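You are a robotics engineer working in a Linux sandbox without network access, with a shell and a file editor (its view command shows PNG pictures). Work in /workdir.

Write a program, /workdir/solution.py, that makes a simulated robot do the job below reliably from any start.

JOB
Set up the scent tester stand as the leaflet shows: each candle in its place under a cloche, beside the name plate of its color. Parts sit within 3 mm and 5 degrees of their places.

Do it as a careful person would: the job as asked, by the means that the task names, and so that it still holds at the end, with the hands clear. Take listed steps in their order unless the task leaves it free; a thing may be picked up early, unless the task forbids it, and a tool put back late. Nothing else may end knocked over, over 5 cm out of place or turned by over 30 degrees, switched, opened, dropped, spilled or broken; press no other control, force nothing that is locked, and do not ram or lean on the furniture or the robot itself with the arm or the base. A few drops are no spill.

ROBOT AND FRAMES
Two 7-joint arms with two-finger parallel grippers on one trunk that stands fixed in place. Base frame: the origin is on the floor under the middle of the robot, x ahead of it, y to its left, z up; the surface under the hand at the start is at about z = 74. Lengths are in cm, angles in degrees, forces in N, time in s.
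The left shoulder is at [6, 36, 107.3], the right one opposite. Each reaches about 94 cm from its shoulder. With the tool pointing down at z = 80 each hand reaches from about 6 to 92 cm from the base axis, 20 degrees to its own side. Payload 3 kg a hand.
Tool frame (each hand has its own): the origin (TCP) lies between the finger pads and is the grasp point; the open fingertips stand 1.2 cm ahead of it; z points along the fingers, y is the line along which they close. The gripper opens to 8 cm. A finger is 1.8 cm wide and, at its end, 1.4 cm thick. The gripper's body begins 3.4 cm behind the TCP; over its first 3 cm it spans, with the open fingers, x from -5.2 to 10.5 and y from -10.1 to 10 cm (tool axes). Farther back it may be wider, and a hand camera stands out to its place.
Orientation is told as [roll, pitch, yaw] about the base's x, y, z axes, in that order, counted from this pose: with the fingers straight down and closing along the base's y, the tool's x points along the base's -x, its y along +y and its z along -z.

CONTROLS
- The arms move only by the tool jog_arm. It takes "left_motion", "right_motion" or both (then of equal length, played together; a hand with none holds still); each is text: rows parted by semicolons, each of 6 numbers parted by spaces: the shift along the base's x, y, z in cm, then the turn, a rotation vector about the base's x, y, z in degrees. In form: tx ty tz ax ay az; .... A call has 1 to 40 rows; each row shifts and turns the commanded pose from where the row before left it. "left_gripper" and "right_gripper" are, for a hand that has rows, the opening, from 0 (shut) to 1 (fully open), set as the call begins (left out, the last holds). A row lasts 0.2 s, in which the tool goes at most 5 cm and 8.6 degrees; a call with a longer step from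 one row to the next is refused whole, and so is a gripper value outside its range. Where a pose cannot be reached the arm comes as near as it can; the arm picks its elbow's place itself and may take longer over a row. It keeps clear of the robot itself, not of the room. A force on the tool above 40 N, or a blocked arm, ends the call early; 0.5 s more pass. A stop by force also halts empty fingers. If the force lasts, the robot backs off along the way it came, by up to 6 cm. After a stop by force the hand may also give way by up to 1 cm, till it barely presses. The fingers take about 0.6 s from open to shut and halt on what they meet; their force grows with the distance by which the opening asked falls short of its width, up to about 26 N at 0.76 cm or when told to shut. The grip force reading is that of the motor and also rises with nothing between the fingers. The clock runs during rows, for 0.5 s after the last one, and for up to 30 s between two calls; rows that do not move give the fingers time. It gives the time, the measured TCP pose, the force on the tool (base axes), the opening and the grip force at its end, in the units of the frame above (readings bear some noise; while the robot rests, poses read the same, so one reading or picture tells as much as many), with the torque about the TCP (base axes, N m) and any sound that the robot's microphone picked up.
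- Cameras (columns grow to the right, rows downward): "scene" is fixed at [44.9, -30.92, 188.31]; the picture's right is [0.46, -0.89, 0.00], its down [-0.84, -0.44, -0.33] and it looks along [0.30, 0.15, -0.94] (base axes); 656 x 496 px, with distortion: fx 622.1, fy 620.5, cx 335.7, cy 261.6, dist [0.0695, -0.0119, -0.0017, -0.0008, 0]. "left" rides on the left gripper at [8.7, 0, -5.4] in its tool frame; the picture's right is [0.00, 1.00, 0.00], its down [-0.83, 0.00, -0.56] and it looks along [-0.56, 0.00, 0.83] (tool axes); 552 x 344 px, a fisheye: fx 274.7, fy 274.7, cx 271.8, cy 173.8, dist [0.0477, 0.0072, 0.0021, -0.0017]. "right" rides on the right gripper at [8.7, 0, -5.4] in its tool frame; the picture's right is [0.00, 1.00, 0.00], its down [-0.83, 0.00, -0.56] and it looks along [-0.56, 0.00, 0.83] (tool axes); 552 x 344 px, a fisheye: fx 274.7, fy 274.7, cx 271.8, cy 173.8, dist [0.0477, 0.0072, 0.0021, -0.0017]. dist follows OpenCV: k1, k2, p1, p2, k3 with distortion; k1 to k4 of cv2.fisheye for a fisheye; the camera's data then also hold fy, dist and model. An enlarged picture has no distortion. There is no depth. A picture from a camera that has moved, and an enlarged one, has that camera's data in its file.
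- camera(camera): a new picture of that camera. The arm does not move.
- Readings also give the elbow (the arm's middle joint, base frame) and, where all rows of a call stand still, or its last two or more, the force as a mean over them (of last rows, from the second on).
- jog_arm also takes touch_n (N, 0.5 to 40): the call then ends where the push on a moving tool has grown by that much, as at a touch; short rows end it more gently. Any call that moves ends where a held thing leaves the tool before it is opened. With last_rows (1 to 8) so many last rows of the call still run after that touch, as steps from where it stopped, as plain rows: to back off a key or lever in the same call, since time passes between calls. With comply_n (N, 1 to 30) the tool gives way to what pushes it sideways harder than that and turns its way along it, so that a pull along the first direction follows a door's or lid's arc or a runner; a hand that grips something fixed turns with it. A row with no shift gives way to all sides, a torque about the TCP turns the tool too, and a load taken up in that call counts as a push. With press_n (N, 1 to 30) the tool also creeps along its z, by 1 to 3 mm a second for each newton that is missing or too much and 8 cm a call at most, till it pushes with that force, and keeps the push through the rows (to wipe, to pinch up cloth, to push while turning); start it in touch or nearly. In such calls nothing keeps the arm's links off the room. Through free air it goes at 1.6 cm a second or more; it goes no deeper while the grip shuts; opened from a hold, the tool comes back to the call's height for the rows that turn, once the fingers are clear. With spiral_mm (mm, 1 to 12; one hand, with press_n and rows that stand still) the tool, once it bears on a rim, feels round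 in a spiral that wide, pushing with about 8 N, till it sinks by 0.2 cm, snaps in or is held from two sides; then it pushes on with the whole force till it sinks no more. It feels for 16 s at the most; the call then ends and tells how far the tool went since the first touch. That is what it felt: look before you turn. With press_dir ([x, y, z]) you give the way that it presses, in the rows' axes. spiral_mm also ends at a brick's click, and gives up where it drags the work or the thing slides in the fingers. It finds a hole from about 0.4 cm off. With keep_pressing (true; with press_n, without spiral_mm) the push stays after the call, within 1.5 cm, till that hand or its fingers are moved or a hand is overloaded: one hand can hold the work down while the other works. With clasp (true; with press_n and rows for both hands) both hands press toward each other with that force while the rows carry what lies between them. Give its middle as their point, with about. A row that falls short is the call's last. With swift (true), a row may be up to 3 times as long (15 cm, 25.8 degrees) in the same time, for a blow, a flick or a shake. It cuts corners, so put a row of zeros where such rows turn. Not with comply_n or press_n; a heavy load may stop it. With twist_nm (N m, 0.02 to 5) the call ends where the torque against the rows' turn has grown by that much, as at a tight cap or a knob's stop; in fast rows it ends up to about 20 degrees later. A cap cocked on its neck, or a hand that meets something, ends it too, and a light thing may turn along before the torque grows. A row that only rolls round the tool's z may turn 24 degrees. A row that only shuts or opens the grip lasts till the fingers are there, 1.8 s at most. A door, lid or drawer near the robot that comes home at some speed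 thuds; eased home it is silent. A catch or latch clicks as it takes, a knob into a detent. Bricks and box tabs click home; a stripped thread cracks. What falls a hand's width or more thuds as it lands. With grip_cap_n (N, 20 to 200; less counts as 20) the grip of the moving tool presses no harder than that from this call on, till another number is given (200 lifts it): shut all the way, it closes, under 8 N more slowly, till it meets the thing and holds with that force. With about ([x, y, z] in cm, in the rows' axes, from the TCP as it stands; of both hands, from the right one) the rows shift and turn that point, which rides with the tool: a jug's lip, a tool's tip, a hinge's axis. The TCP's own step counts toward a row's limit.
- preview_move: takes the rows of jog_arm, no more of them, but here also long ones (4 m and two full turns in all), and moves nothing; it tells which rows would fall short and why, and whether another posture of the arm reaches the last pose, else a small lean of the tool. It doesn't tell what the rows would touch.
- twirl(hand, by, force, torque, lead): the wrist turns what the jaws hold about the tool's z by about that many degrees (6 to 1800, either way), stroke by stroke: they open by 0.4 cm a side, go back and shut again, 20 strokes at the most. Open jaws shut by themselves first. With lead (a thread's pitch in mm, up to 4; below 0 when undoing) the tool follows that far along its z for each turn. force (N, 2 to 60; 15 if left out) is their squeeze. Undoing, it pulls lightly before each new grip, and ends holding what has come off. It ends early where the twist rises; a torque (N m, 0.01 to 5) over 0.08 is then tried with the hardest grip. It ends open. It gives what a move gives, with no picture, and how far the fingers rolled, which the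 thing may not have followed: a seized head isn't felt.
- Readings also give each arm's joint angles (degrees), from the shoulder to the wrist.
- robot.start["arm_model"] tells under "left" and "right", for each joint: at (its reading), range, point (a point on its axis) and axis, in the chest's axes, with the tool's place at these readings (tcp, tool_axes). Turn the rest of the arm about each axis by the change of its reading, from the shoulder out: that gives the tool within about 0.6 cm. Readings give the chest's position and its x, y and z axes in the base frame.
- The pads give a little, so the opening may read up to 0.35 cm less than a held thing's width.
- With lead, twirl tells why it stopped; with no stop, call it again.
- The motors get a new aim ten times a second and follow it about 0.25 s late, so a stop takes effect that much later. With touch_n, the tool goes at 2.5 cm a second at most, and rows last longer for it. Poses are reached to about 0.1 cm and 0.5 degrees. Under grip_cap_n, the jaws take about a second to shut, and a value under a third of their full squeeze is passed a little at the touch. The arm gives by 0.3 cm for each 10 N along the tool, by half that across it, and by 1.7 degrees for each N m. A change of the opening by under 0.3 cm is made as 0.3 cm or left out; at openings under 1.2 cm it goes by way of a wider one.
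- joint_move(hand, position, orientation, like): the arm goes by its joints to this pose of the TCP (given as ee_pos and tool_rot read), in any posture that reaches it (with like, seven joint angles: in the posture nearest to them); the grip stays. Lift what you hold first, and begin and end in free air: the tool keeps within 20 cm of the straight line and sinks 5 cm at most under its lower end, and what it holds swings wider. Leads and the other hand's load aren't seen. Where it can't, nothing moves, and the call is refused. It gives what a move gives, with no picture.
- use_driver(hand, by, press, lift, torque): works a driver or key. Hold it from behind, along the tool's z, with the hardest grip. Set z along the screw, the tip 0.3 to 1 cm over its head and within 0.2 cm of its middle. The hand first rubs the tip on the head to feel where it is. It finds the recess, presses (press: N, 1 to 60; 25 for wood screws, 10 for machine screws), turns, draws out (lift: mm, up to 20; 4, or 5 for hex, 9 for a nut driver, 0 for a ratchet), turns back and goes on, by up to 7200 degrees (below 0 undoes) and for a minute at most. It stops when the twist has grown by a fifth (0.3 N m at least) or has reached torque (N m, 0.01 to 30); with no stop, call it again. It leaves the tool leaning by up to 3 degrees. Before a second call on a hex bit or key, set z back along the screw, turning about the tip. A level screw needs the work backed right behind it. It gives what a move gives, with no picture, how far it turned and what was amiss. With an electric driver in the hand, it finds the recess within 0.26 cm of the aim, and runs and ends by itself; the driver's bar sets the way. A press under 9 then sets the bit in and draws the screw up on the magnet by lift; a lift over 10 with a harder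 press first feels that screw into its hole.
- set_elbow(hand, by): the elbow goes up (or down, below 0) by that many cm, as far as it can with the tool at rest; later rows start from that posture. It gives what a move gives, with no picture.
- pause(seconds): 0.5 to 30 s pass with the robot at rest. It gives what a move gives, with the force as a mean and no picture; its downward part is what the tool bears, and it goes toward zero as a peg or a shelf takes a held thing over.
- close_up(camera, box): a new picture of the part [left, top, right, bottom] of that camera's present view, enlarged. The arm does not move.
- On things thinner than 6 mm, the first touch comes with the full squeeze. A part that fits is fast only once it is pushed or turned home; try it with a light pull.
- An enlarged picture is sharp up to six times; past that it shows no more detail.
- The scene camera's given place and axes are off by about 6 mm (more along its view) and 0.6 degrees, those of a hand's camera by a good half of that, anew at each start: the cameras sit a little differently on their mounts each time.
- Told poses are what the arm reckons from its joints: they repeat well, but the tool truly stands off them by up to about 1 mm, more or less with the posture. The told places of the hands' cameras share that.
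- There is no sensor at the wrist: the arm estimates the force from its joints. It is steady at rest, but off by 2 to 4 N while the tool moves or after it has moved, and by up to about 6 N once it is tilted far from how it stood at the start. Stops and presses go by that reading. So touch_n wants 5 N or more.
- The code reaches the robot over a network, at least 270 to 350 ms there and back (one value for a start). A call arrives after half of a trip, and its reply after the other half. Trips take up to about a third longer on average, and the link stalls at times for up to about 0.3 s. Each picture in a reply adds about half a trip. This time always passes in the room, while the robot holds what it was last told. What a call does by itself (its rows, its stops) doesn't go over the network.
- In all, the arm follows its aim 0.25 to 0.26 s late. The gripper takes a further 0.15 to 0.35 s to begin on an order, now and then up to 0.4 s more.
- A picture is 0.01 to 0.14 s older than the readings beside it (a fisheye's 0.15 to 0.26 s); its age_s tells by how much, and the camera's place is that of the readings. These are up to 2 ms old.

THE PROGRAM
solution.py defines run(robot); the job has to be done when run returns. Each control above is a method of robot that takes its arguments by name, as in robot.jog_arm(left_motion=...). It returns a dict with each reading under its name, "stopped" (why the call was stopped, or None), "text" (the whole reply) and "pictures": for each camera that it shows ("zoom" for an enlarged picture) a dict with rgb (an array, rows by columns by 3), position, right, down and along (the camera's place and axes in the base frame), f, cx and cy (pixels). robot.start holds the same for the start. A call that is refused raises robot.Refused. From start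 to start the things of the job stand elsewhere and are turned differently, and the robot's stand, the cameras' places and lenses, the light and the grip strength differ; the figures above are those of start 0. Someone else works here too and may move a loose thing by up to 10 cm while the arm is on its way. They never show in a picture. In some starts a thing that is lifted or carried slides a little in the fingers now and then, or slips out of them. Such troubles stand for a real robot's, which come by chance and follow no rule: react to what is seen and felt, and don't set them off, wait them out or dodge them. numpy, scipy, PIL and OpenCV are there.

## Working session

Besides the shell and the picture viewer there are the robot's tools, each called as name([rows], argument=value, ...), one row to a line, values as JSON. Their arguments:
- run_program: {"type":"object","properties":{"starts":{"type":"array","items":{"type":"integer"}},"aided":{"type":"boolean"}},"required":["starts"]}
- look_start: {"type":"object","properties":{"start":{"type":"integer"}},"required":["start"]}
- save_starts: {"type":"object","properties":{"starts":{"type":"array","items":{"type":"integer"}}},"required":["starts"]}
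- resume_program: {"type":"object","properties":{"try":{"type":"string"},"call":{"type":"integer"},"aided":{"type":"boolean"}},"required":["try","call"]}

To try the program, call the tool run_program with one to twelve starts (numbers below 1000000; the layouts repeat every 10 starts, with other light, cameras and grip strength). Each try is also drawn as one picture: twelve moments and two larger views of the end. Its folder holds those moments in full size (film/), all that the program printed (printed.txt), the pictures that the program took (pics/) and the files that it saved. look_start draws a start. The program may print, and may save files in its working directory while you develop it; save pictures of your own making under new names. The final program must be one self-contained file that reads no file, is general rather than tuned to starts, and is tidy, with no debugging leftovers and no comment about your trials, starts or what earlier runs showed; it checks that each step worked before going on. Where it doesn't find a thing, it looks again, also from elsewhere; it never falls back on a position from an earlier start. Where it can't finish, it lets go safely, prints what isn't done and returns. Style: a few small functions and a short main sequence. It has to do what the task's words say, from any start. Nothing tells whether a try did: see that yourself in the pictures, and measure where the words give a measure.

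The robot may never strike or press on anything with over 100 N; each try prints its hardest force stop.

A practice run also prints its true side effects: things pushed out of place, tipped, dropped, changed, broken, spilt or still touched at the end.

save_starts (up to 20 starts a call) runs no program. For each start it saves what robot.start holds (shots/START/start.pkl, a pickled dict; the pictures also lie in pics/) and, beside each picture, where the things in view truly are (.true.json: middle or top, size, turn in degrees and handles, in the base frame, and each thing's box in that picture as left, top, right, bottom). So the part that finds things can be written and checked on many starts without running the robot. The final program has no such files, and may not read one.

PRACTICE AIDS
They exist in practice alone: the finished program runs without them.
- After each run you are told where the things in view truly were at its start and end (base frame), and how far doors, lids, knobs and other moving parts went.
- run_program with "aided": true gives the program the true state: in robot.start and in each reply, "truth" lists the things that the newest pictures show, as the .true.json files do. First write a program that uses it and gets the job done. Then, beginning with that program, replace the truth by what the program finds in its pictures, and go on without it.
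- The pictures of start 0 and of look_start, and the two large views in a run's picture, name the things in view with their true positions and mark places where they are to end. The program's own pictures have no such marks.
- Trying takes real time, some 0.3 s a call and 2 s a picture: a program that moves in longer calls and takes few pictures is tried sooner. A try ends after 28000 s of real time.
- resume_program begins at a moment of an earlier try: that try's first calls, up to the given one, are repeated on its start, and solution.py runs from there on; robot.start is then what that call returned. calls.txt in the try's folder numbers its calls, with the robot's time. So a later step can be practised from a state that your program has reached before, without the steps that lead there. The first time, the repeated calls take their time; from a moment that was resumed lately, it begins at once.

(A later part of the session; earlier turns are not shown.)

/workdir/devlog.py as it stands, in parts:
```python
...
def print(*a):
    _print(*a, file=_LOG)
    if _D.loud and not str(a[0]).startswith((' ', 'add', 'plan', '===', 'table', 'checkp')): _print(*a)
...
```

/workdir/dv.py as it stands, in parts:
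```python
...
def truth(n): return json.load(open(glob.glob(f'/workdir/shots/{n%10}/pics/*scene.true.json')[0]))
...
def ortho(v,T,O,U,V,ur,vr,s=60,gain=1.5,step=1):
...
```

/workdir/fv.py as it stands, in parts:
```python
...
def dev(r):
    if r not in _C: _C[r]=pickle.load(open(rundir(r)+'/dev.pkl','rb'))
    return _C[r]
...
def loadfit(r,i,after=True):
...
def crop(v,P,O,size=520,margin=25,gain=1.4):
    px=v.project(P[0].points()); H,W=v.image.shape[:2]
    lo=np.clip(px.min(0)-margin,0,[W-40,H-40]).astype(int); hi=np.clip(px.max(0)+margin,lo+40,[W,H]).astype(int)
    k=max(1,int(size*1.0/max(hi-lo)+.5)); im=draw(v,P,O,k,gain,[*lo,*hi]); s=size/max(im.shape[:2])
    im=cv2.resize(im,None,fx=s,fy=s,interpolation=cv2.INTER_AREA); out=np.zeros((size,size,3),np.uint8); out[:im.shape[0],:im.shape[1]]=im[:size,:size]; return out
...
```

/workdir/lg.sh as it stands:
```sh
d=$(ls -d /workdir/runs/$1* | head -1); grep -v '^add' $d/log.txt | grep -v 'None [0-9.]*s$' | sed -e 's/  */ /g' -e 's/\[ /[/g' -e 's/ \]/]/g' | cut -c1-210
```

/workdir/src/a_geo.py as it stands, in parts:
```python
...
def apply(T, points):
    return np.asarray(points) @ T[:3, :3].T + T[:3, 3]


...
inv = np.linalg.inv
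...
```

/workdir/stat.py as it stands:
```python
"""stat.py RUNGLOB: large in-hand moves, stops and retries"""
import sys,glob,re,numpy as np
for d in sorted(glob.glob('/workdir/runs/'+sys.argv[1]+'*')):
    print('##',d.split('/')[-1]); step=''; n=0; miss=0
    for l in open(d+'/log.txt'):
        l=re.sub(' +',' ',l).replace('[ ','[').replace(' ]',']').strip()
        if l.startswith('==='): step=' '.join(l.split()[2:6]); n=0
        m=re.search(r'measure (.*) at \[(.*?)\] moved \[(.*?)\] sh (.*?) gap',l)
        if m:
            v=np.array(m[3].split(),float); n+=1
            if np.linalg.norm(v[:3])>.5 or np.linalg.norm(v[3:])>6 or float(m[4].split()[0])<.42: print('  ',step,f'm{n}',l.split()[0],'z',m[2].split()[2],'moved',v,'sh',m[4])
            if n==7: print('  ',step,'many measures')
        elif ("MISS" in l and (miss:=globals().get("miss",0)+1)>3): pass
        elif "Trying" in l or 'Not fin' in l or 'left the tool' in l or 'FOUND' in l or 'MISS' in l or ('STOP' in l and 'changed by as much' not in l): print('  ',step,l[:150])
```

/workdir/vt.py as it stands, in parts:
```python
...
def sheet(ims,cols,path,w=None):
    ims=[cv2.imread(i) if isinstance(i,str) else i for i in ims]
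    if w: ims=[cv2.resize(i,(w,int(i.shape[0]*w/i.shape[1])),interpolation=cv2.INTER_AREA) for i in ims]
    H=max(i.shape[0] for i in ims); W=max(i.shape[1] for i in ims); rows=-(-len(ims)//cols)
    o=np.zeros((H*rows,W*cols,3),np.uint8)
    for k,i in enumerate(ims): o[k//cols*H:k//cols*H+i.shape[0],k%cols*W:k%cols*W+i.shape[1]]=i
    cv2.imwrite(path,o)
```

```bash
cd /workdir
sed -i 's/elif .Trying. in l or/elif ("MISS" in l and (miss:=globals().get("miss",0)+1)>3): pass\n        elif "Trying" in l or/; s/step=.. n=0/step=""; n=0; miss=0/' stat.py; sed -i "s/print('##',d.split('\/')\[-1\]); step=''; n=0/print('##',d.split('\/')[-1]); step=''; n=0; miss=0/" stat.py
sh lg.sh 033_start217 | awk '/step 7/{f=1} /Trying/{f=0} f' | cut -c1-175 | sed -e 's/dyaw=//' -e 's/measure header at//' | head -40; sh lg.sh 033_start212 | awk '/step 20/{f=1} /Trying/{f=0} f' | grep -v 'refit cl' | cut -c1-150 | head -24;  sh lg.sh 033_start215 | grep 'header' | cut -c1-170
```

```text
=== step 7 install header call 156 t=442 cpu=104
plan header ->[75.48 -19.2 89.51] right cost 2.86 (180.0, 0.6, 0.0, 0.0, 1.0, 1.0, 0.0) tool0 [57.19 -18.95 77.76 -0. -0.01 89.23] tool1 [75.48 -19.2 91.71 0. 0. 89.4] 0.0s
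 #159 f82 refit header at [57.1 -18.68 75.57 0. 0.05 -90.55] moved [-0.09 0.27 0.23] sh 0.82 dT=[-0. 0.02 -0.03] -0.5 tilt=0
 err True [-0.09 0.27 0.01 0.04 0. 0.23]
 #161 jog r [57.1, -18.69, 77.81] F [-1.4, -1.1, 1.8] gap 2.02 0.0
 #162 jog r [57.1, -18.66, 77.77] F [-1.7, -1.8, 2.0] gap 0.61 16.8
 #164 f83  [57.04 -18.7 81.67 -0.11 0.28 -90.79] moved [0.01 -0. 0.09 -0.02 0.01 0.01] sh 0.60 gap 0.61 dT=[0.04 -0.01 0.07] 0.2 tilt=0
 #168 f84  [75.58 -19.46 95.01 0.31 -0.56 -90.45] moved [0.08 -0.27 -0.16 -0.44 -0.21 -0.26] sh 0.67 0.54 0.52 0.62 gap 0.61 dT=[0.07 -0.23 -0.09] -0.5 t
 err False [0.18 -0.3 1.89 -0.57 -0.3 0.16]
 #169 jog r [75.32, -18.86, 95.36] F [-0.9, -0.8, 1.4] gap 0.61 16.8
 #171 f85  [75.4 -19.18 93.09 -0.01 -0.61 -90.51] moved [0.01 -0.03 -0.05 -0.44 -0.08 -0.06] sh 0.69 0.57 0.53 0.60 gap 0.61 dT=[0.1 -0.26 -0.01] -0.5 ti
 err True [-0.04 -0.03 -0.03 -0.61 0.02 0.12]
 #173 jog r [75.44, -18.84, 92.98] F [-2.8, 0.4, 2.9] gap 0.61 16.7
 #173 STOP stopped in row 23 (right hand): the force on the tool changed by as much as was asked; the [75.44, -18.84, 92.98] [-2.8, 0.4, 2.9]
 #175 f86  [75.52 -19.26 90.72 -0.12 -0.85 -90.69] moved [0.01 -0.11 0.02 -0.64 -0.09 -0.08] sh 0.70 0.56 0.52 0.58 gap 0.61 dT=[0.13 -0.33 -0.08] -0.7 t
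 err False [0.05 -0.08 1.21 -0.85 0.13 -0.2]
 #178 f87  [75.49 -19.22 94.31 -0.01 -0.49 -90.52] moved [0.01 0.07 -0. 0.26 -0.01 0.07] sh 0.68 0.56 0.52 0.62 gap 0.61 dT=[0.09 -0.3 -0.09] -0.5 tilt=0
 err False [0.03 -0.05 1.19 -0.49 0.01 -0.12]
 #179 jog r [75.37, -18.78, 95.34] F [-1.4, 1.3, -0.4] gap 0.61 17.0
 #181 f88  [75.48 -19.13 93.15 0.29 -0.18 -90.48] moved [0.01 -0.01 0.08 -0.09 -0. 0.05] sh 0.69 0.58 0.55 0.61 gap 0.61 dT=[0.07 -0.22 -0.05] -0.5 tilt=
 err True [-0.01 0.03 0.03 -0.18 -0.29 -0.06]
 #183 jog r [75.44, -18.85, 92.96] F [0.2, 0.1, -1.1] gap 0.61 16.5
 #183 STOP stopped in row 23 (right hand): the force on the tool changed by as much as was asked; the [75.44, -18.85, 92.96] [0.2, 0.1, -1.1]
 #185 f89  [75.55 -19.26 90.77 0.36 -0.84 -90.64] moved [-0. -0.08 -0. -0.86 -0.06 -0.06] sh 0.71 0.57 0.56 0.58 gap 0.61 dT=[0.13 -0.33 -0.03] -0.6 tilt
 err False [0.06 -0.09 1.25 -0.84 -0.35 -0.16]
 #188 f90  [75.45 -19.17 94.35 -0.32 -0.58 -90.18] moved [0.01 0.09 -0.01 0.26 -0.02 0.03] sh 0.68 0.56 0.50 0.64 gap 0.61 dT=[0.06 -0.25 -0.05] -0.2 til
 err False [-0.04 0. 1.22 -0.58 0.32 0.21]
 #189 jog r [75.38, -18.91, 95.33] F [0.2, -1.7, -0.5] gap 0.61 17.0
 #191 f91  [75.5 -19.19 93.12 0.41 0.22 -90.61] moved [0. 0.01 -0.01 0.1 -0.03 0.09] sh 0.70 0.57 0.55 0.62 gap 0.61 dT=[0.08 -0.2 -0.08] -0.6 tilt=1
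 err True [0. -0.01 -0.01 0.21 -0.41 -0.21]
 #193 jog r [75.46, -18.87, 92.96] F [-1.3, -1.0, 0.7] gap 0.61 16.6
 #193 STOP stopped in row 22 (right hand): the force on the tool changed by as much as was asked; the [75.46, -18.87, 92.96] [-1.3, -1.0, 0.7]
 #195 f92  [75.58 -19.24 90.73 0.23 -0.64 -90.72] moved [0.01 -0.07 -0.02 -0.55 -0.01 -0.02] sh 0.70 0.55 0.56 0.59 gap 0.61 dT=[0.07 -0.31 -0.07] 0.3 ti
 err False [0.08 -0.08 1.22 -0.64 -0.22 -0.34]
 #198 f93  [75.52 -19.15 94.35 -0.03 0.21 -90.56] moved [-0.01 0.1 0.03 0.54 -0.05 -0.05] sh 0.67 0.56 0.54 0.62 gap 0.61 dT=[0.12 -0.26 -0.05] -0.6 tilt
 err False [0.02 0.02 1.23 0.21 0.03 -0.2]
 #199 jog r [75.41, -18.86, 95.24] F [-0.5, -0.7, 1.7] gap 0.61 16.7
 #201 f94  [75.53 -19.16 93.11 0.2 -0.4 -90.58] moved [0.01 -0.03 0.07 -0.3 -0.03 -0.01] sh 0.69 0.57 0.53 0.61 gap 0.61 dT=[0.12 -0.24 0.01] -0.6 tilt=0
 err True [0.03 0.02 -0.01 -0.4 -0.2 -0.19]
 #203 jog r [75.43, -18.95, 91.59] F [-2.2, 0.3, 4.5] gap 0.61 17.3
=== step 20 install cup call 523 t=1383 cpu=170
plan cup ->[58.02 -9.27 74.56] right cost 3.10 (0.0, 3.6, 0.0, 0.0, 1.2, 0.0, 0.0) tool0 [91.52 -36.54 76.65 -0.02 -25.01 -0.17] tool1 [58.02 -9.27 77
 #526 f193 refit cup at [91.07 -36.28 73.99 0.03 -0.02 -90.24] moved [-0.45 0.26 -0.07] sh 0.84
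 err True [-0.45 0.26 0. -0.01 -0.03 -0.07]
 #528 jog r [91.12, -36.31, 76.73] F [-1.6, -1.2, 1.9] gap 4.36 0.0
 #529 jog r [91.11, -36.31, 76.71] F [-1.4, -1.5, 2.2] gap 3.5 19.3
 #531 f194 measure cup at [91.33 -36.2 79.99 0.38 0.95 -0.14] moved [0.22 0.08 -0.06 0.11 0.75 0.04] sh 0.84 gap 3.5
 #536 f195 measure cup at [57.86 -9.31 78.16 -0.28 -0.08 -15.79] moved [-0.17 -0.04 0.11 -0.1 0.1 0.01] sh 0.78 0.68 0.68 gap 3.5
 err False [-0.24 -0.03 2.09 -0.29 0.02 -0.19]
 #537 jog r [57.9, -9.27, 78.67] F [-1.4, -0.2, 1.1] gap 3.5 19.2
 #539 f196 measure cup at [58.03 -9.3 76.03 -0.46 0.32 -15.81] moved [-0.01 0. 0.02 -0.09 0.33 -0.02] sh 0.75 0.74 0.65 gap 3.5
 err True [-0.08 -0.01 -0.07 -0.36 0.45 -0.27]
 #541 jog r [58.03, -9.32, 77.34] F [-2.0, -1.8, 1.0] gap 3.5 19.0
 #541 STOP stopped in row 11 (right hand): the force on the tool changed by as much as was asked; the [58.03, -9.32, 77.34] [-2.0, -1.8, 1.0]
 #543 f197 measure cup at [57.58 -9.13 74.72 0.36 0.55 -15.34] moved [-0.59 0.21 0.01 0.45 0.22 0.05] sh 0.72 0.76 0.68 gap 3.5
 err False [-0.52 0.17 0.11 0.49 0.45 0.05]
 #546 f198 measure cup at [58.18 -9.23 76.17 0.1 0.06 -15.37] moved [0.57 -0.19 -0.01 -0.25 0.08 -0.03] sh 0.75 0.72 0.66 gap 3.5
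 err True [0.08 0.04 0.06 0.11 0.05 0.07]
 #548 jog r [57.96, -9.22, 77.35] F [-1.4, -2.0, 0.9] gap 3.5 19.2
 #548 STOP stopped in row 13 (right hand): the force on the tool changed by as much as was asked; the [57.96, -9.22, 77.35] [-1.4, -2.0, 0.9]
 #550 f199 measure cup at [57.77 -9.17 74.68 0.14 -0.04 -15.71] moved [-0.34 0.06 -0.03 0.01 -0.11 0.06] sh 0.71 0.73 0.70 gap 3.5
 err False [-0.33 0.14 0.08 0.12 -0.06 -0.35]
 #553 f200 measure cup at [58.12 -9.21 76.16 0.14 -0.04 -15.8] moved [0.36 -0.05 0.02 0.01 0. 0.01] sh 0.74 0.71 0.68 gap 3.5
 err True [0.01 0.07 0.06 0.13 -0.06 -0.31]
=== step 2 put_aside header call 46 t=157 cpu=99
plan header ->[57.23 -8.96 75.55] right cost 4.48 (0.0, 0.6, 12.2, 0.0, 2.2, 0.0, 0.0) tool0 [91.04 -21.1 77.91 24.83 -0.43 -90.27] tool1 [57.12 -21.16 78.96 -0.02 -0.01 
 #48 f46 refit header at [91.04 -9.03 74.45 -0.12 -0.4 -90.3] moved [-0.03 -0.1 0.06] sh 0.65 dT=[0.14 -0.01 -0.15] dyaw=-0.3 tilt=0
 #54 f48 measure header at [91.11 -9.24 86.14 24.44 6.06 -91.49] moved [0.38 -0.24 -0.59 -2.13 0.2 -1.07] sh 0.72 gap 0.6 dT=[0.15 -0.04 -0.17] dyaw=-0.5 tilt=25
 #57 f49 measure header at [57.33 -9.07 80.1 -0.04 -1.97 -90.62] moved [0.05 -0.06 0.15 0.82 0.01 -0.02] sh 0.74 gap 0.6 dT=[0.13 -0.19 0.] dyaw=-0.6 tilt=2
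=== step 7 install header call 166 t=468 cpu=105
Not finished: there is no way to move the header. In place: base, side, side, tier, tier.
```

```bash
cd /workdir && python - <<'EOF'
from fv import *
print([ (t['name'],t['size']) for t in truth(0)['things'] if 'header' in t['name']])
ims=[]
fr,P,V,O,_=loadfit('033_start217',85)
for v in V: ims.append(crop(v,P[:1],O+P[1:],size=640))
fr,P,V,O,_=loadfit('033_start212',197)
for v in V: ims.append(crop(v,P[:1],O+P[1:],size=640))
vt.sheet(ims,2,'tmp/a.png')
EOF
```

```text
[('header board', [27.0, 0.6, 4.6])]
```

View /workdir/tmp/a.png

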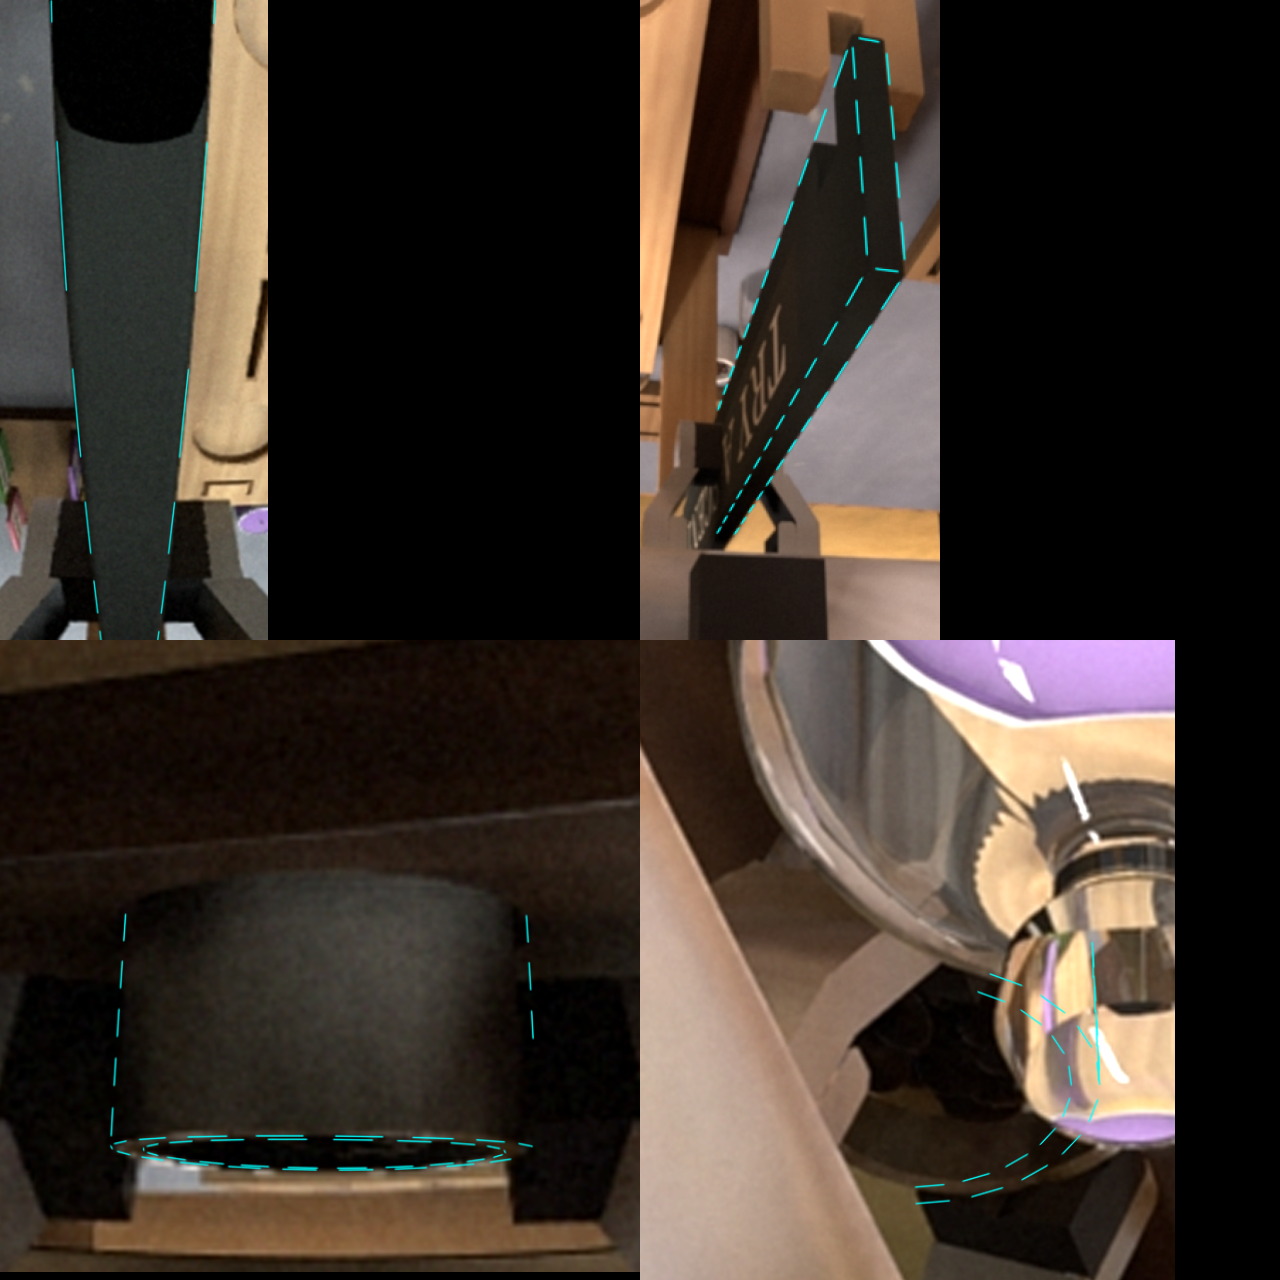

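```bash
cd /workdir && python - <<'EOF'
from fv import *
r='033_start217'; F=dev(r)['fits']
ims=[]
# header on the ledge, circle views
i=[k for k,f in enumerate(F) if f['parts'][0][0]=='header' and len(f['views'])==4][-1]
fr,P,V,O,_=loadfit(r,i); T=P[0].T
for v in V[:4]:
    e=apply(inv(T),v.T[:3,3]); print(e)
    ims.append(ortho(v,T,(0,.3*np.sign(e[1]),0),(1,0,0),(0,0,1),(-14.5,14.5),(-1,5),s=42))
out=np.vstack(ims); cv2.imwrite('tmp/a.png',out)
ims=[]
for r in ('033_start217','033_start210'):
  F=dev(r)['fits']
  for k,f in enumerate(F):
    if f['parts'][0][0]=='plate' and len(f['views'])==2 and k%3==0 and len(ims)<12:
        fr,P,V,O,_=loadfit(r,k); v=V[1]; T=P[0].T; e=apply(inv(T),v.T[:3,3]); print(P[0].name,e.round(0))
        ims.append(ortho(v,T,(0,.15*np.sign(e[1]),0),(1,0,0),(0,0,1),(-2.6,2.6),(-.4,4.4),s=50))
vt.sheet(ims,5,'tmp/b.png')
EOF
```

```text
[-2.005 -4.55  29.41 ]
[ 8.048 -1.269 28.793]
[ 0.096  0.25  30.493]
[ 10.804 -18.122  24.723]
green plate [29.  5. 16.]
purple plate [18.  4. 16.]
pink plate [24.  4. 22.]
yellow plate [ 25. -14.  14.]
green plate [22. 13. 22.]
purple plate [23. -3.  9.]
purple plate [22. -4. 13.]
pink plate [29.  6. 12.]
pink plate [29.  5. 16.]
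yellow plate [ 26. -14.  16.]
```

View /workdir/tmp/a.png

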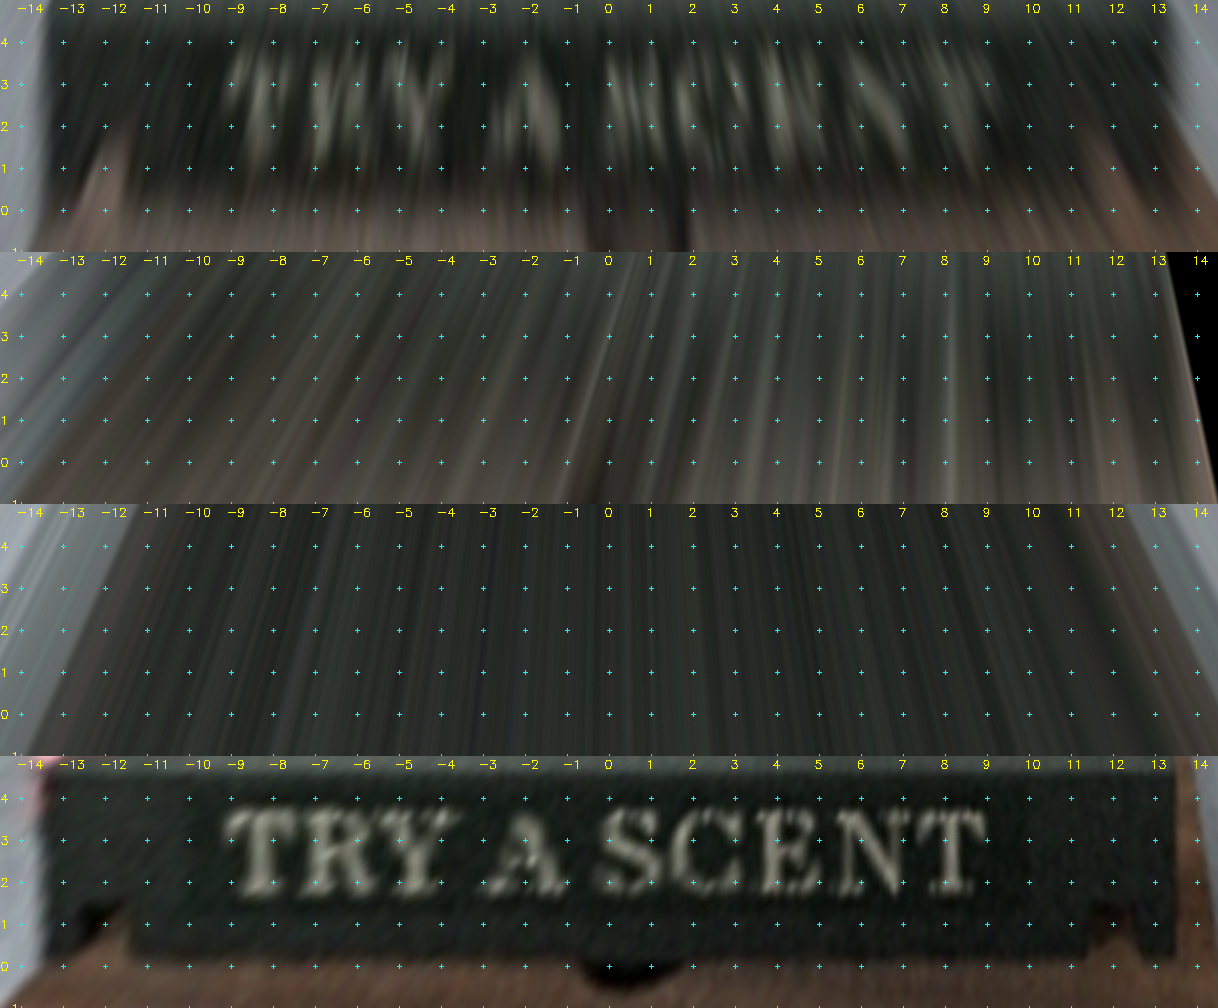

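View /workdir/tmp/b.png

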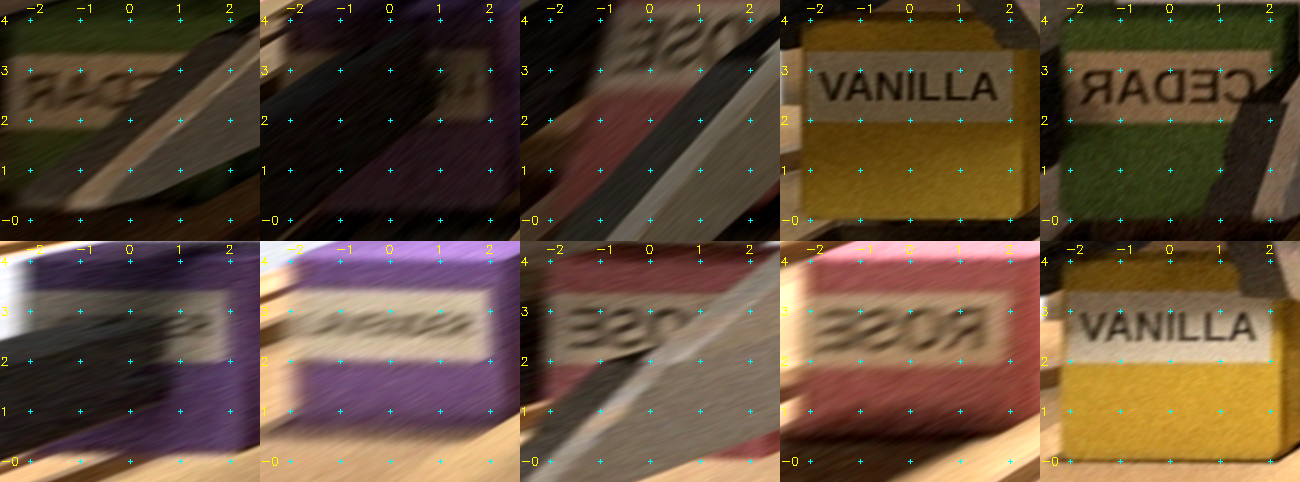

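```bash
cd /workdir && wc -l src/*.py && cat src/a_geo.py src/b_fit.py
```

```text
  221 src/a_geo.py
  118 src/b_fit.py
   93 src/c_search.py
  149 src/d_arm.py
  221 src/e_bench.py
   94 src/f_plan.py
  280 src/g_job.py
 1176 total
"""Sets up the scent tester stand with two arms and their hand cameras. Lengths in cm, angles in degrees."""
from collections import namedtuple
from contextlib import suppress
from functools import lru_cache
from itertools import islice, product

import cv2
import numpy as np
from scipy.spatial.transform import Rotation

# ---------------------------------------------------------------- poses

HANDS = ("left", "right")
UP = np.array([0.0, 0.0, 1.0])
DOWN = np.diag([-1.0, 1.0, -1.0])  # the tool's axes with its fingers straight down


def rot(axes, angles):
    return Rotation.from_euler(axes, angles, degrees=True).as_matrix()


def pose(place=(0, 0, 0), axes=np.eye(3)):
    T = np.eye(4)
    T[:3, :3], T[:3, 3] = axes, place
    return T


def flat(x, y, z, yaw=0.0):
    return pose((x, y, z), rot("z", yaw))


def twist(step):
    """The pose for a shift and a rotation vector."""
    return pose(step[:3], Rotation.from_rotvec(step[3:], degrees=True).as_matrix())


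def shifted(T, by):
    return pose(T[:3, 3] + by, T[:3, :3])


def between(A, B):
    """Shift and rotation vector, in base axes, that take pose A to pose B."""
    return np.r_[B[:3, 3] - A[:3, 3], Rotation.from_matrix(B[:3, :3] @ A[:3, :3].T).as_rotvec(degrees=True)]


def moved(T, step):
    return pose(T[:3, 3] + step[:3], twist(step)[:3, :3] @ T[:3, :3])


def apply(T, points):
    return np.asarray(points) @ T[:3, :3].T + T[:3, 3]


def yaw_of(T):
    return np.degrees(np.arctan2(T[1, 0], T[0, 0]))


def norm(v):
    return np.linalg.norm(v, axis=-1)


def unit(v):
    return v / (norm(v)[..., None] + 1e-12)


inv = np.linalg.inv

# ---------------------------------------------------------------- the kit
# A part's origin is the middle of its foot; seen from the stand's front, x runs right, y back and z up.
# A solid is a row: middle, half sizes, 1 if it is an upright cylinder.


def block(x, y, z):
    lo, hi = np.transpose([x, y, z])
    return np.r_[(lo + hi) / 2, (hi - lo) / 2, 0]


def drum(radius, z):
    return np.r_[0, 0, np.mean(z), radius, radius, (z[1] - z[0]) / 2, 1]


def loop(points):
    return list(zip(points, np.roll(points, -1, axis=0)))


def oblong(x, y, z, dx, dy):
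    return np.array([(x + a * dx / 2, y + b * dy / 2, z) for a, b in ((-1, -1), (1, -1), (1, 1), (-1, 1))])


def ring(x, y, z, radius, n=20):
    a = np.arange(n) * 2 * np.pi / n
    radius *= 1 + (np.pi / n) ** 2 / 3
    return np.c_[x + radius * np.cos(a), y + radius * np.sin(a), np.full(n, z)]


def prism(outline, by):
    outline = np.array(outline, float)
    return loop(outline) + loop(outline + by) + list(zip(outline, outline + by))


def lathe(profile):
    """Points and normals of the surface that a profile of (radius, height) sweeps about z."""
    (r, z), (dr, dz) = ((profile[1:] + profile[:-1]) / 2).T, unit(np.diff(profile, axis=0)).T
    out = unit(ring(0, 0, 0, 1, 72))[:, None]
    return [(a[:, None] * out + b[:, None] * UP).reshape(-1, 3) for a, b in ((r, z), (dz, -dr))]


def arc(z, radius, rise, first, last):
    a = np.radians(np.linspace(first, last, 28))
    return np.c_[radius * np.cos(a), z + rise * np.sin(a)]


class Shape:
    """Solids, which hide things and are kept clear of, and edges and round faces, which are fitted to pictures."""

    def __init__(self, solids, lines=(), profile=(), piece=1.2, faint=0.05):
        self.solids, self.faint = np.array(solids), faint
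        self.skin = lathe(np.reshape(profile, (-1, 2)))
        self.pieces = []
        for a, b in lines:
            cuts = np.linspace(a, b, int(np.ceil(norm(b - a) / piece)) + 1)
            self.pieces += zip(cuts[:-1], cuts[1:])
        self.pieces = np.reshape(self.pieces, (-1, 2, 3))


def slab(dx, dy, dz, marks=(), piece=1.2):
    lines = prism(oblong(0, 0, 0, dx, dy), (0, 0, dz)) + [line for mark in marks for line in loop(mark)]
    return Shape([block((-dx / 2, dx / 2), (-dy / 2, dy / 2), (0, dz))], lines, piece=piece)


def pot(radius, height, rings):
    lines = [line for r, z in [(radius, 0), (radius, height), *rings] for line in loop(ring(0, 0, z, r))]
    return Shape([drum(radius, (0, height))], lines, np.linspace((radius, 0), (radius, height), 8))


GROOVE = np.array([12.0, 2.2, 0.5])  # where the right side's foot stands in the base
WELL = np.array([0.0, -8.6, 0.6])  # where the cup stands in the base
LEDGE = (0, -9.5, 1.6)  # where the base has room for the header to wait
STEPS = ((0, -5.0, 4.0), (0, 1.72, 8.8))  # where the tiers lie on a side
NOTCH = (0, 6.6, 14.9)  # where the header's foot is on a side
SLOT = np.array([2.8, 0, 0.4])  # where the right plate stands in a tier
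DISH = np.array([8.3, 0, 0.6])  # where the right candle stands in a tier

SIDE_OUTLINE = [(-8, 0), (-8, 4), (-6.07, 4), (-6.07, 5.4), (-3.95, 5.4), (-3.95, 4), (-1.44, 4), (-1.44, 8.8),
                (0.67, 8.8), (0.67, 10.2), (2.78, 10.2), (2.78, 8.8), (5.1, 8.8), (5.1, 18), (6.2, 18),
                (6.2, 16.3), (7, 16.3), (7, 18), (8, 18), (8, 0)]
SHAPES = {
    "base": slab(28, 22.4, 1.6, [oblong(x, GROOVE[1], 1.6, 1, 16.1) for x in (-12, 12)]
                 + [ring(0, WELL[1], 1.6, 1.9)], piece=2.0),
    "side": Shape([block((-0.45, 0.45), y, (0, z)) for y, z in (
        ((-8, 8), 4), ((-6.07, -3.95), 5.4), ((-1.44, 8), 8.8), ((0.67, 2.78), 10.2), ((5.1, 8), 16.3),
        ((5.1, 6.2), 18), ((7, 8), 18))], prism([(-0.45, y, z) for y, z in SIDE_OUTLINE], (0.9, 0, 0))),
    "tier": slab(27, 5.8, 1.2, [mark for s in (-1, 1) for mark in (
        oblong(12 * s, 0, 1.2, 1, 2.3), oblong(SLOT[0] * s, 0, 1.2, 4.5, 0.44), ring(DISH[0] * s, 0, 1.2, 2, 16))]),
    "header": slab(27, 0.6, 4.6),
    "plate": slab(4.4, 0.3, 4, piece=0.7),
    "candle": pot(1.9, 2.4, [(1.83, 2.4), (1.9, 0.72), (1.9, 1.92)]),
    "cup": pot(1.8, 3, [(1.53, 3)]),
    "cloche": Shape([drum(2.45, (0, 3.8)), drum(2, (3.8, 4.4)), drum(1.3, (4.4, 4.85)), drum(0.77, (4.85, 6.55))],
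                    loop(ring(0, 0, 0, 2.3, 24)),
                    np.r_[np.linspace((2.41, 0), (2.41, 2.8), 9), arc(3.08, 2.41, 1.72, 0, 80),
                          arc(5.85, 0.76, 0.76, -55, 90)], faint=0.03),
    "side rack": slab(10, 18, 1.4),
    "plate rack": slab(12.6, 7.6, 1.2),
    "header rack": slab(28.4, 3.2, 1.6),
    "table": Shape([block((-99, 99), (-99, 99), (-9, 0))]),
}


class Part:
    def __init__(self, kind, T=None, colour=None, shape=None):
        self.kind, self.T, self.colour = kind, T, colour
        self.shape = shape or SHAPES[kind]
        self.name = f"{colour} {kind}" if colour else kind
        self.round = kind in ("candle", "cloche", "cup")
        self.was = None  # where it stood before it was last lifted

    def points(self, T=None):
        return apply(self.T if T is None else T, np.r_[self.shape.pieces[:, 0], self.shape.skin[0][::41]])


class Solids:
    """The solids of some parts, as they stand."""

    def __init__(self, parts):
        rows = [(apply(p.T, s[:3]), p.T[:3, :3], s[3:6], s[6], p.kind != "cloche")
                for p in parts for s in p.shape.solids]
        self.middle, self.axes, self.half, self.round, self.opaque = (np.array(column) for column in zip(*rows))

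    def local(self, points):
        return (np.reshape(points, (1, -1, 3)) - self.middle[:, None]) @ self.axes

    def distances(self, points):
        """Signed distance from each solid to each point."""
        p = self.local(points)
        q = np.abs(p) - self.half[:, None]
        drums = self.round > 0
        q[drums, :, 0] = np.hypot(p[drums, :, 0], p[drums, :, 1]) - self.half[drums, :1]
        q[drums, :, 1] = -99
        return norm(np.maximum(q, 0)) + np.minimum(q.max(-1), 0)

    def distance(self, points):
        return self.distances(points).min(0)

    def room(self, balls):
        """The room between each solid and some balls."""
        return (self.distances(balls[:, :3]) - balls[:, 3]).min(1)

    def hide(self, eye, points, shrink=0.03):
        """Which points lie behind a solid, seen from the eye."""
        start = self.local(eye)
        ray = self.local(points) - start + 1e-9
        half = self.half[:, None] - shrink
        a, b = (-half - start) / ray, (half - start) / ray
        enter, leave = np.minimum(a, b).max(-1), np.maximum(a, b).min(-1)
        square, lead = (ray[..., :2] ** 2).sum(-1), -(ray * start)[..., :2].sum(-1)
        root = np.sqrt(np.maximum(lead ** 2 - square * ((start[..., :2] ** 2).sum(-1) - half[..., 0] ** 2), 0))
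        drums = self.round[:, None] > 0
        enter = np.where(drums, np.maximum(enter, (lead - root) / square), enter)
        leave = np.where(drums, np.minimum(leave, (lead + root) / square), leave)
        return ((0 < enter) & (enter < leave) & (enter < 1))[self.opaque].any(0)


# ---------------------------------------------------------------- fitting the kit's edges to pictures


class View:
    """A picture, the pose T of its camera, and the hands that may hide things in it."""

    def __init__(self, hand, picture, mount=np.eye(4), screens=()):
        self.hand, self.lens, self.screens = hand, picture, list(screens)
        self.told = pose(picture["position"], np.transpose([picture[k] for k in ("right", "down", "along")]))
        self.T = self.told @ mount
        self.image = cv2.GaussianBlur(picture["rgb"].astype(np.float32), (0, 0), 0.8)

    def project(self, points):
        lens, p = self.lens, apply(inv(self.T), points)
        if lens.get("model") == "fisheye":
            r = norm(p[..., :2]) + 1e-9
            t = np.arctan2(r, p[..., 2])
            scale = t * np.polyval([*lens["dist"][::-1], 1], np.minimum(t * t, 1.7)) / r
        else:
            scale = 1 / np.maximum(p[..., 2], 1e-3)
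        return p[..., :2] * scale[..., None] * [lens["f"], lens.get("fy", lens["f"])] + [lens["cx"], lens["cy"]]

    def holds(self, pixels, margin=3):
        return ((pixels > margin) & (pixels < np.array(self.image.shape[1::-1]) - 1 - margin)).all(-1)

    def sample(self, pixels, image=None):
        image = self.image if image is None else image
        rows = np.clip(pixels, -9, 9999).astype(np.float32).reshape(len(pixels), -1, 2)
        values = cv2.remap(image, rows, None, cv2.INTER_LINEAR, borderMode=cv2.BORDER_REPLICATE)
        return values.reshape(pixels.shape[:-1] + image.shape[2:])


def outline(part, eye):
    """Short pieces of a part's edges, and of its round faces where they turn away from the eye."""
    points, normals = part.shape.skin
    rays = unit(points - apply(inv(part.T), eye))
    grazing = np.flatnonzero(np.abs((rays * normals).sum(-1)) < 0.06)
    grazing = grazing[np.unique(np.round(points[grazing] / 0.5), axis=0, return_index=True)[1]]
    along = 0.2 * np.cross(normals[grazing], rays[grazing])
    return apply(part.T, np.r_[part.shape.pieces, np.stack([points[grazing] - along, points[grazing] + along], 1)])


def find_edges(view, part, solids, reach):
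    """For each piece in sight: its middle, the direction across it, and the offsets and strengths of edges near it."""
    pieces = outline(part, view.T[:3, 3])
    ends = view.project(pieces)
    shown = view.holds(ends).all(-1) & (norm(ends[:, 1] - ends[:, 0]) > 1.5)
    shown[shown] = ~solids.hide(view.T[:3, 3], pieces[shown].mean(1))
    if not shown.any():
        return np.zeros((0, 3)), np.zeros((0, 3)), np.zeros((0, PEAKS)), np.zeros((0, PEAKS))
    pieces, middle = pieces[shown], pieces[shown].mean(1)
    line = view.project(np.linspace(pieces[:, 0], pieces[:, 1], 9, axis=1)[:, 1:-1])
    normal = unit(line[:, -1] - line[:, 0]) @ [[0, 1], [-1, 0]]
    slope = ((view.project(middle[:, None] + 0.01 * np.eye(3)) - view.project(middle)[:, None]) * normal[:, None]).sum(-1)
    scale = 100 * norm(slope)[:, None]
    width = int(reach * np.median(scale)) + PEAKS
    steps = np.arange(-width, width + 1.0)
    profile = view.sample(line[:, :, None] + steps[:, None] * normal[:, None, None]).mean(1)
    change = norm((profile[:, 2:] - profile[:, :-2]) / (profile[:, 2:] + profile[:, :-2] + 30))
    before, here, after = change[:, :-2], change[:, 1:-1], change[:, 2:]
    offset = (steps[2:-2] + (after - before) / (2 * np.maximum(2 * here - before - after, 1e-9))) / scale
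    strength = (here > before) * (here >= after) * here ** 2 / (here ** 2 + part.shape.faint ** 2)
    best = np.argsort(-strength / (1 + (offset / reach) ** 2), axis=1)[:, :PEAKS]
    sharp = BLUR / (0.7 * BLUR + 0.35 / scale)
    return middle, sharp * unit(slope), sharp * np.take_along_axis(offset, best, 1), np.take_along_axis(strength, best, 1)


def best_step(J, offset, strength, so_far, reach, starts):
    """The step that brings most pieces onto edges, by narrowing robust least squares from several starts."""
    steps = np.random.default_rng(0).normal(size=(starts, J.shape[1])) * np.linspace(0, 1.5, starts)[:, None]
    for width in np.geomspace(max(reach / 5, BLUR), BLUR, 10):
        miss = offset - (steps @ J.T)[..., None]
        belief = strength * np.exp(-0.5 * np.minimum(miss / width, 9) ** 2)
        support = belief.sum(-1)
        weight = belief / (support[..., None] + 0.3) / width ** 2
        A = (J.T * weight.sum(-1)[:, None]) @ J + np.eye(J.shape[1])
        steps = np.linalg.solve(A, ((weight * offset).sum(-1) @ J - so_far)[..., None])[..., 0]
    best = np.argmax(np.log(support + 0.3).sum(-1) - 0.5 * norm(steps + so_far) ** 2)
    return steps[best], np.minimum(support[best], 1)


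def fit(freedoms, parts, views, others=(), reach=1.0):
    """Moves parts and cameras till the parts' edges lie on those in the views. Gives the share that does, by part.

    A freedom is (things, spread) for things that each move alike in their own axes, or (things, spread, pivot)
    for things that move as one. The spread says how far each shift and turn may be expected to go.
    """
    so_far = np.zeros(6 * len(freedoms))
    for reach, starts in ((reach, 100), (min(reach, 0.4), 1), (0.2, 1)):
        rows, owners = [], []
        for view in views:
            solids = Solids([*parts, *others, *view.screens])
            for part in parts:
                middle, across, offset, strength = find_edges(view, part, solids, reach)
                J = np.zeros((len(middle), len(freedoms), 6))
                for k, (things, spread, *pivot) in enumerate(freedoms):
                    for thing in {part, view} & set(things):
                        T = pivot[0] if pivot else thing.T
                        turn = np.radians(np.cross(middle - T[:3, 3], across))
                        J[:, k] = np.c_[across @ T[:3, :3], turn @ T[:3, :3]] * spread * (1 if thing is part else -1)
                rows.append((J.reshape(len(J), len(so_far)), offset, strength))
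                owners += [part] * len(J)
        if not owners:
            return dict.fromkeys(parts, 0.0)
        step, support = best_step(*map(np.concatenate, zip(*rows)), so_far, reach, starts)
        so_far += step
        for (things, spread, *pivot), u in zip(freedoms, step.reshape(-1, 6)):
            for thing in things:
                T = pivot[0] if pivot else thing.T
                thing.T = T @ twist(u * spread) @ inv(T) @ thing.T
    owned = {part: support[[owner is part for owner in owners]] for part in parts}
    return {part: values.sum() / (len(values) + 4) for part, values in owned.items()}


PEAKS = 6  # edges kept for each piece
BLUR = 0.05  # how far off an edge a piece may lie and still count
```

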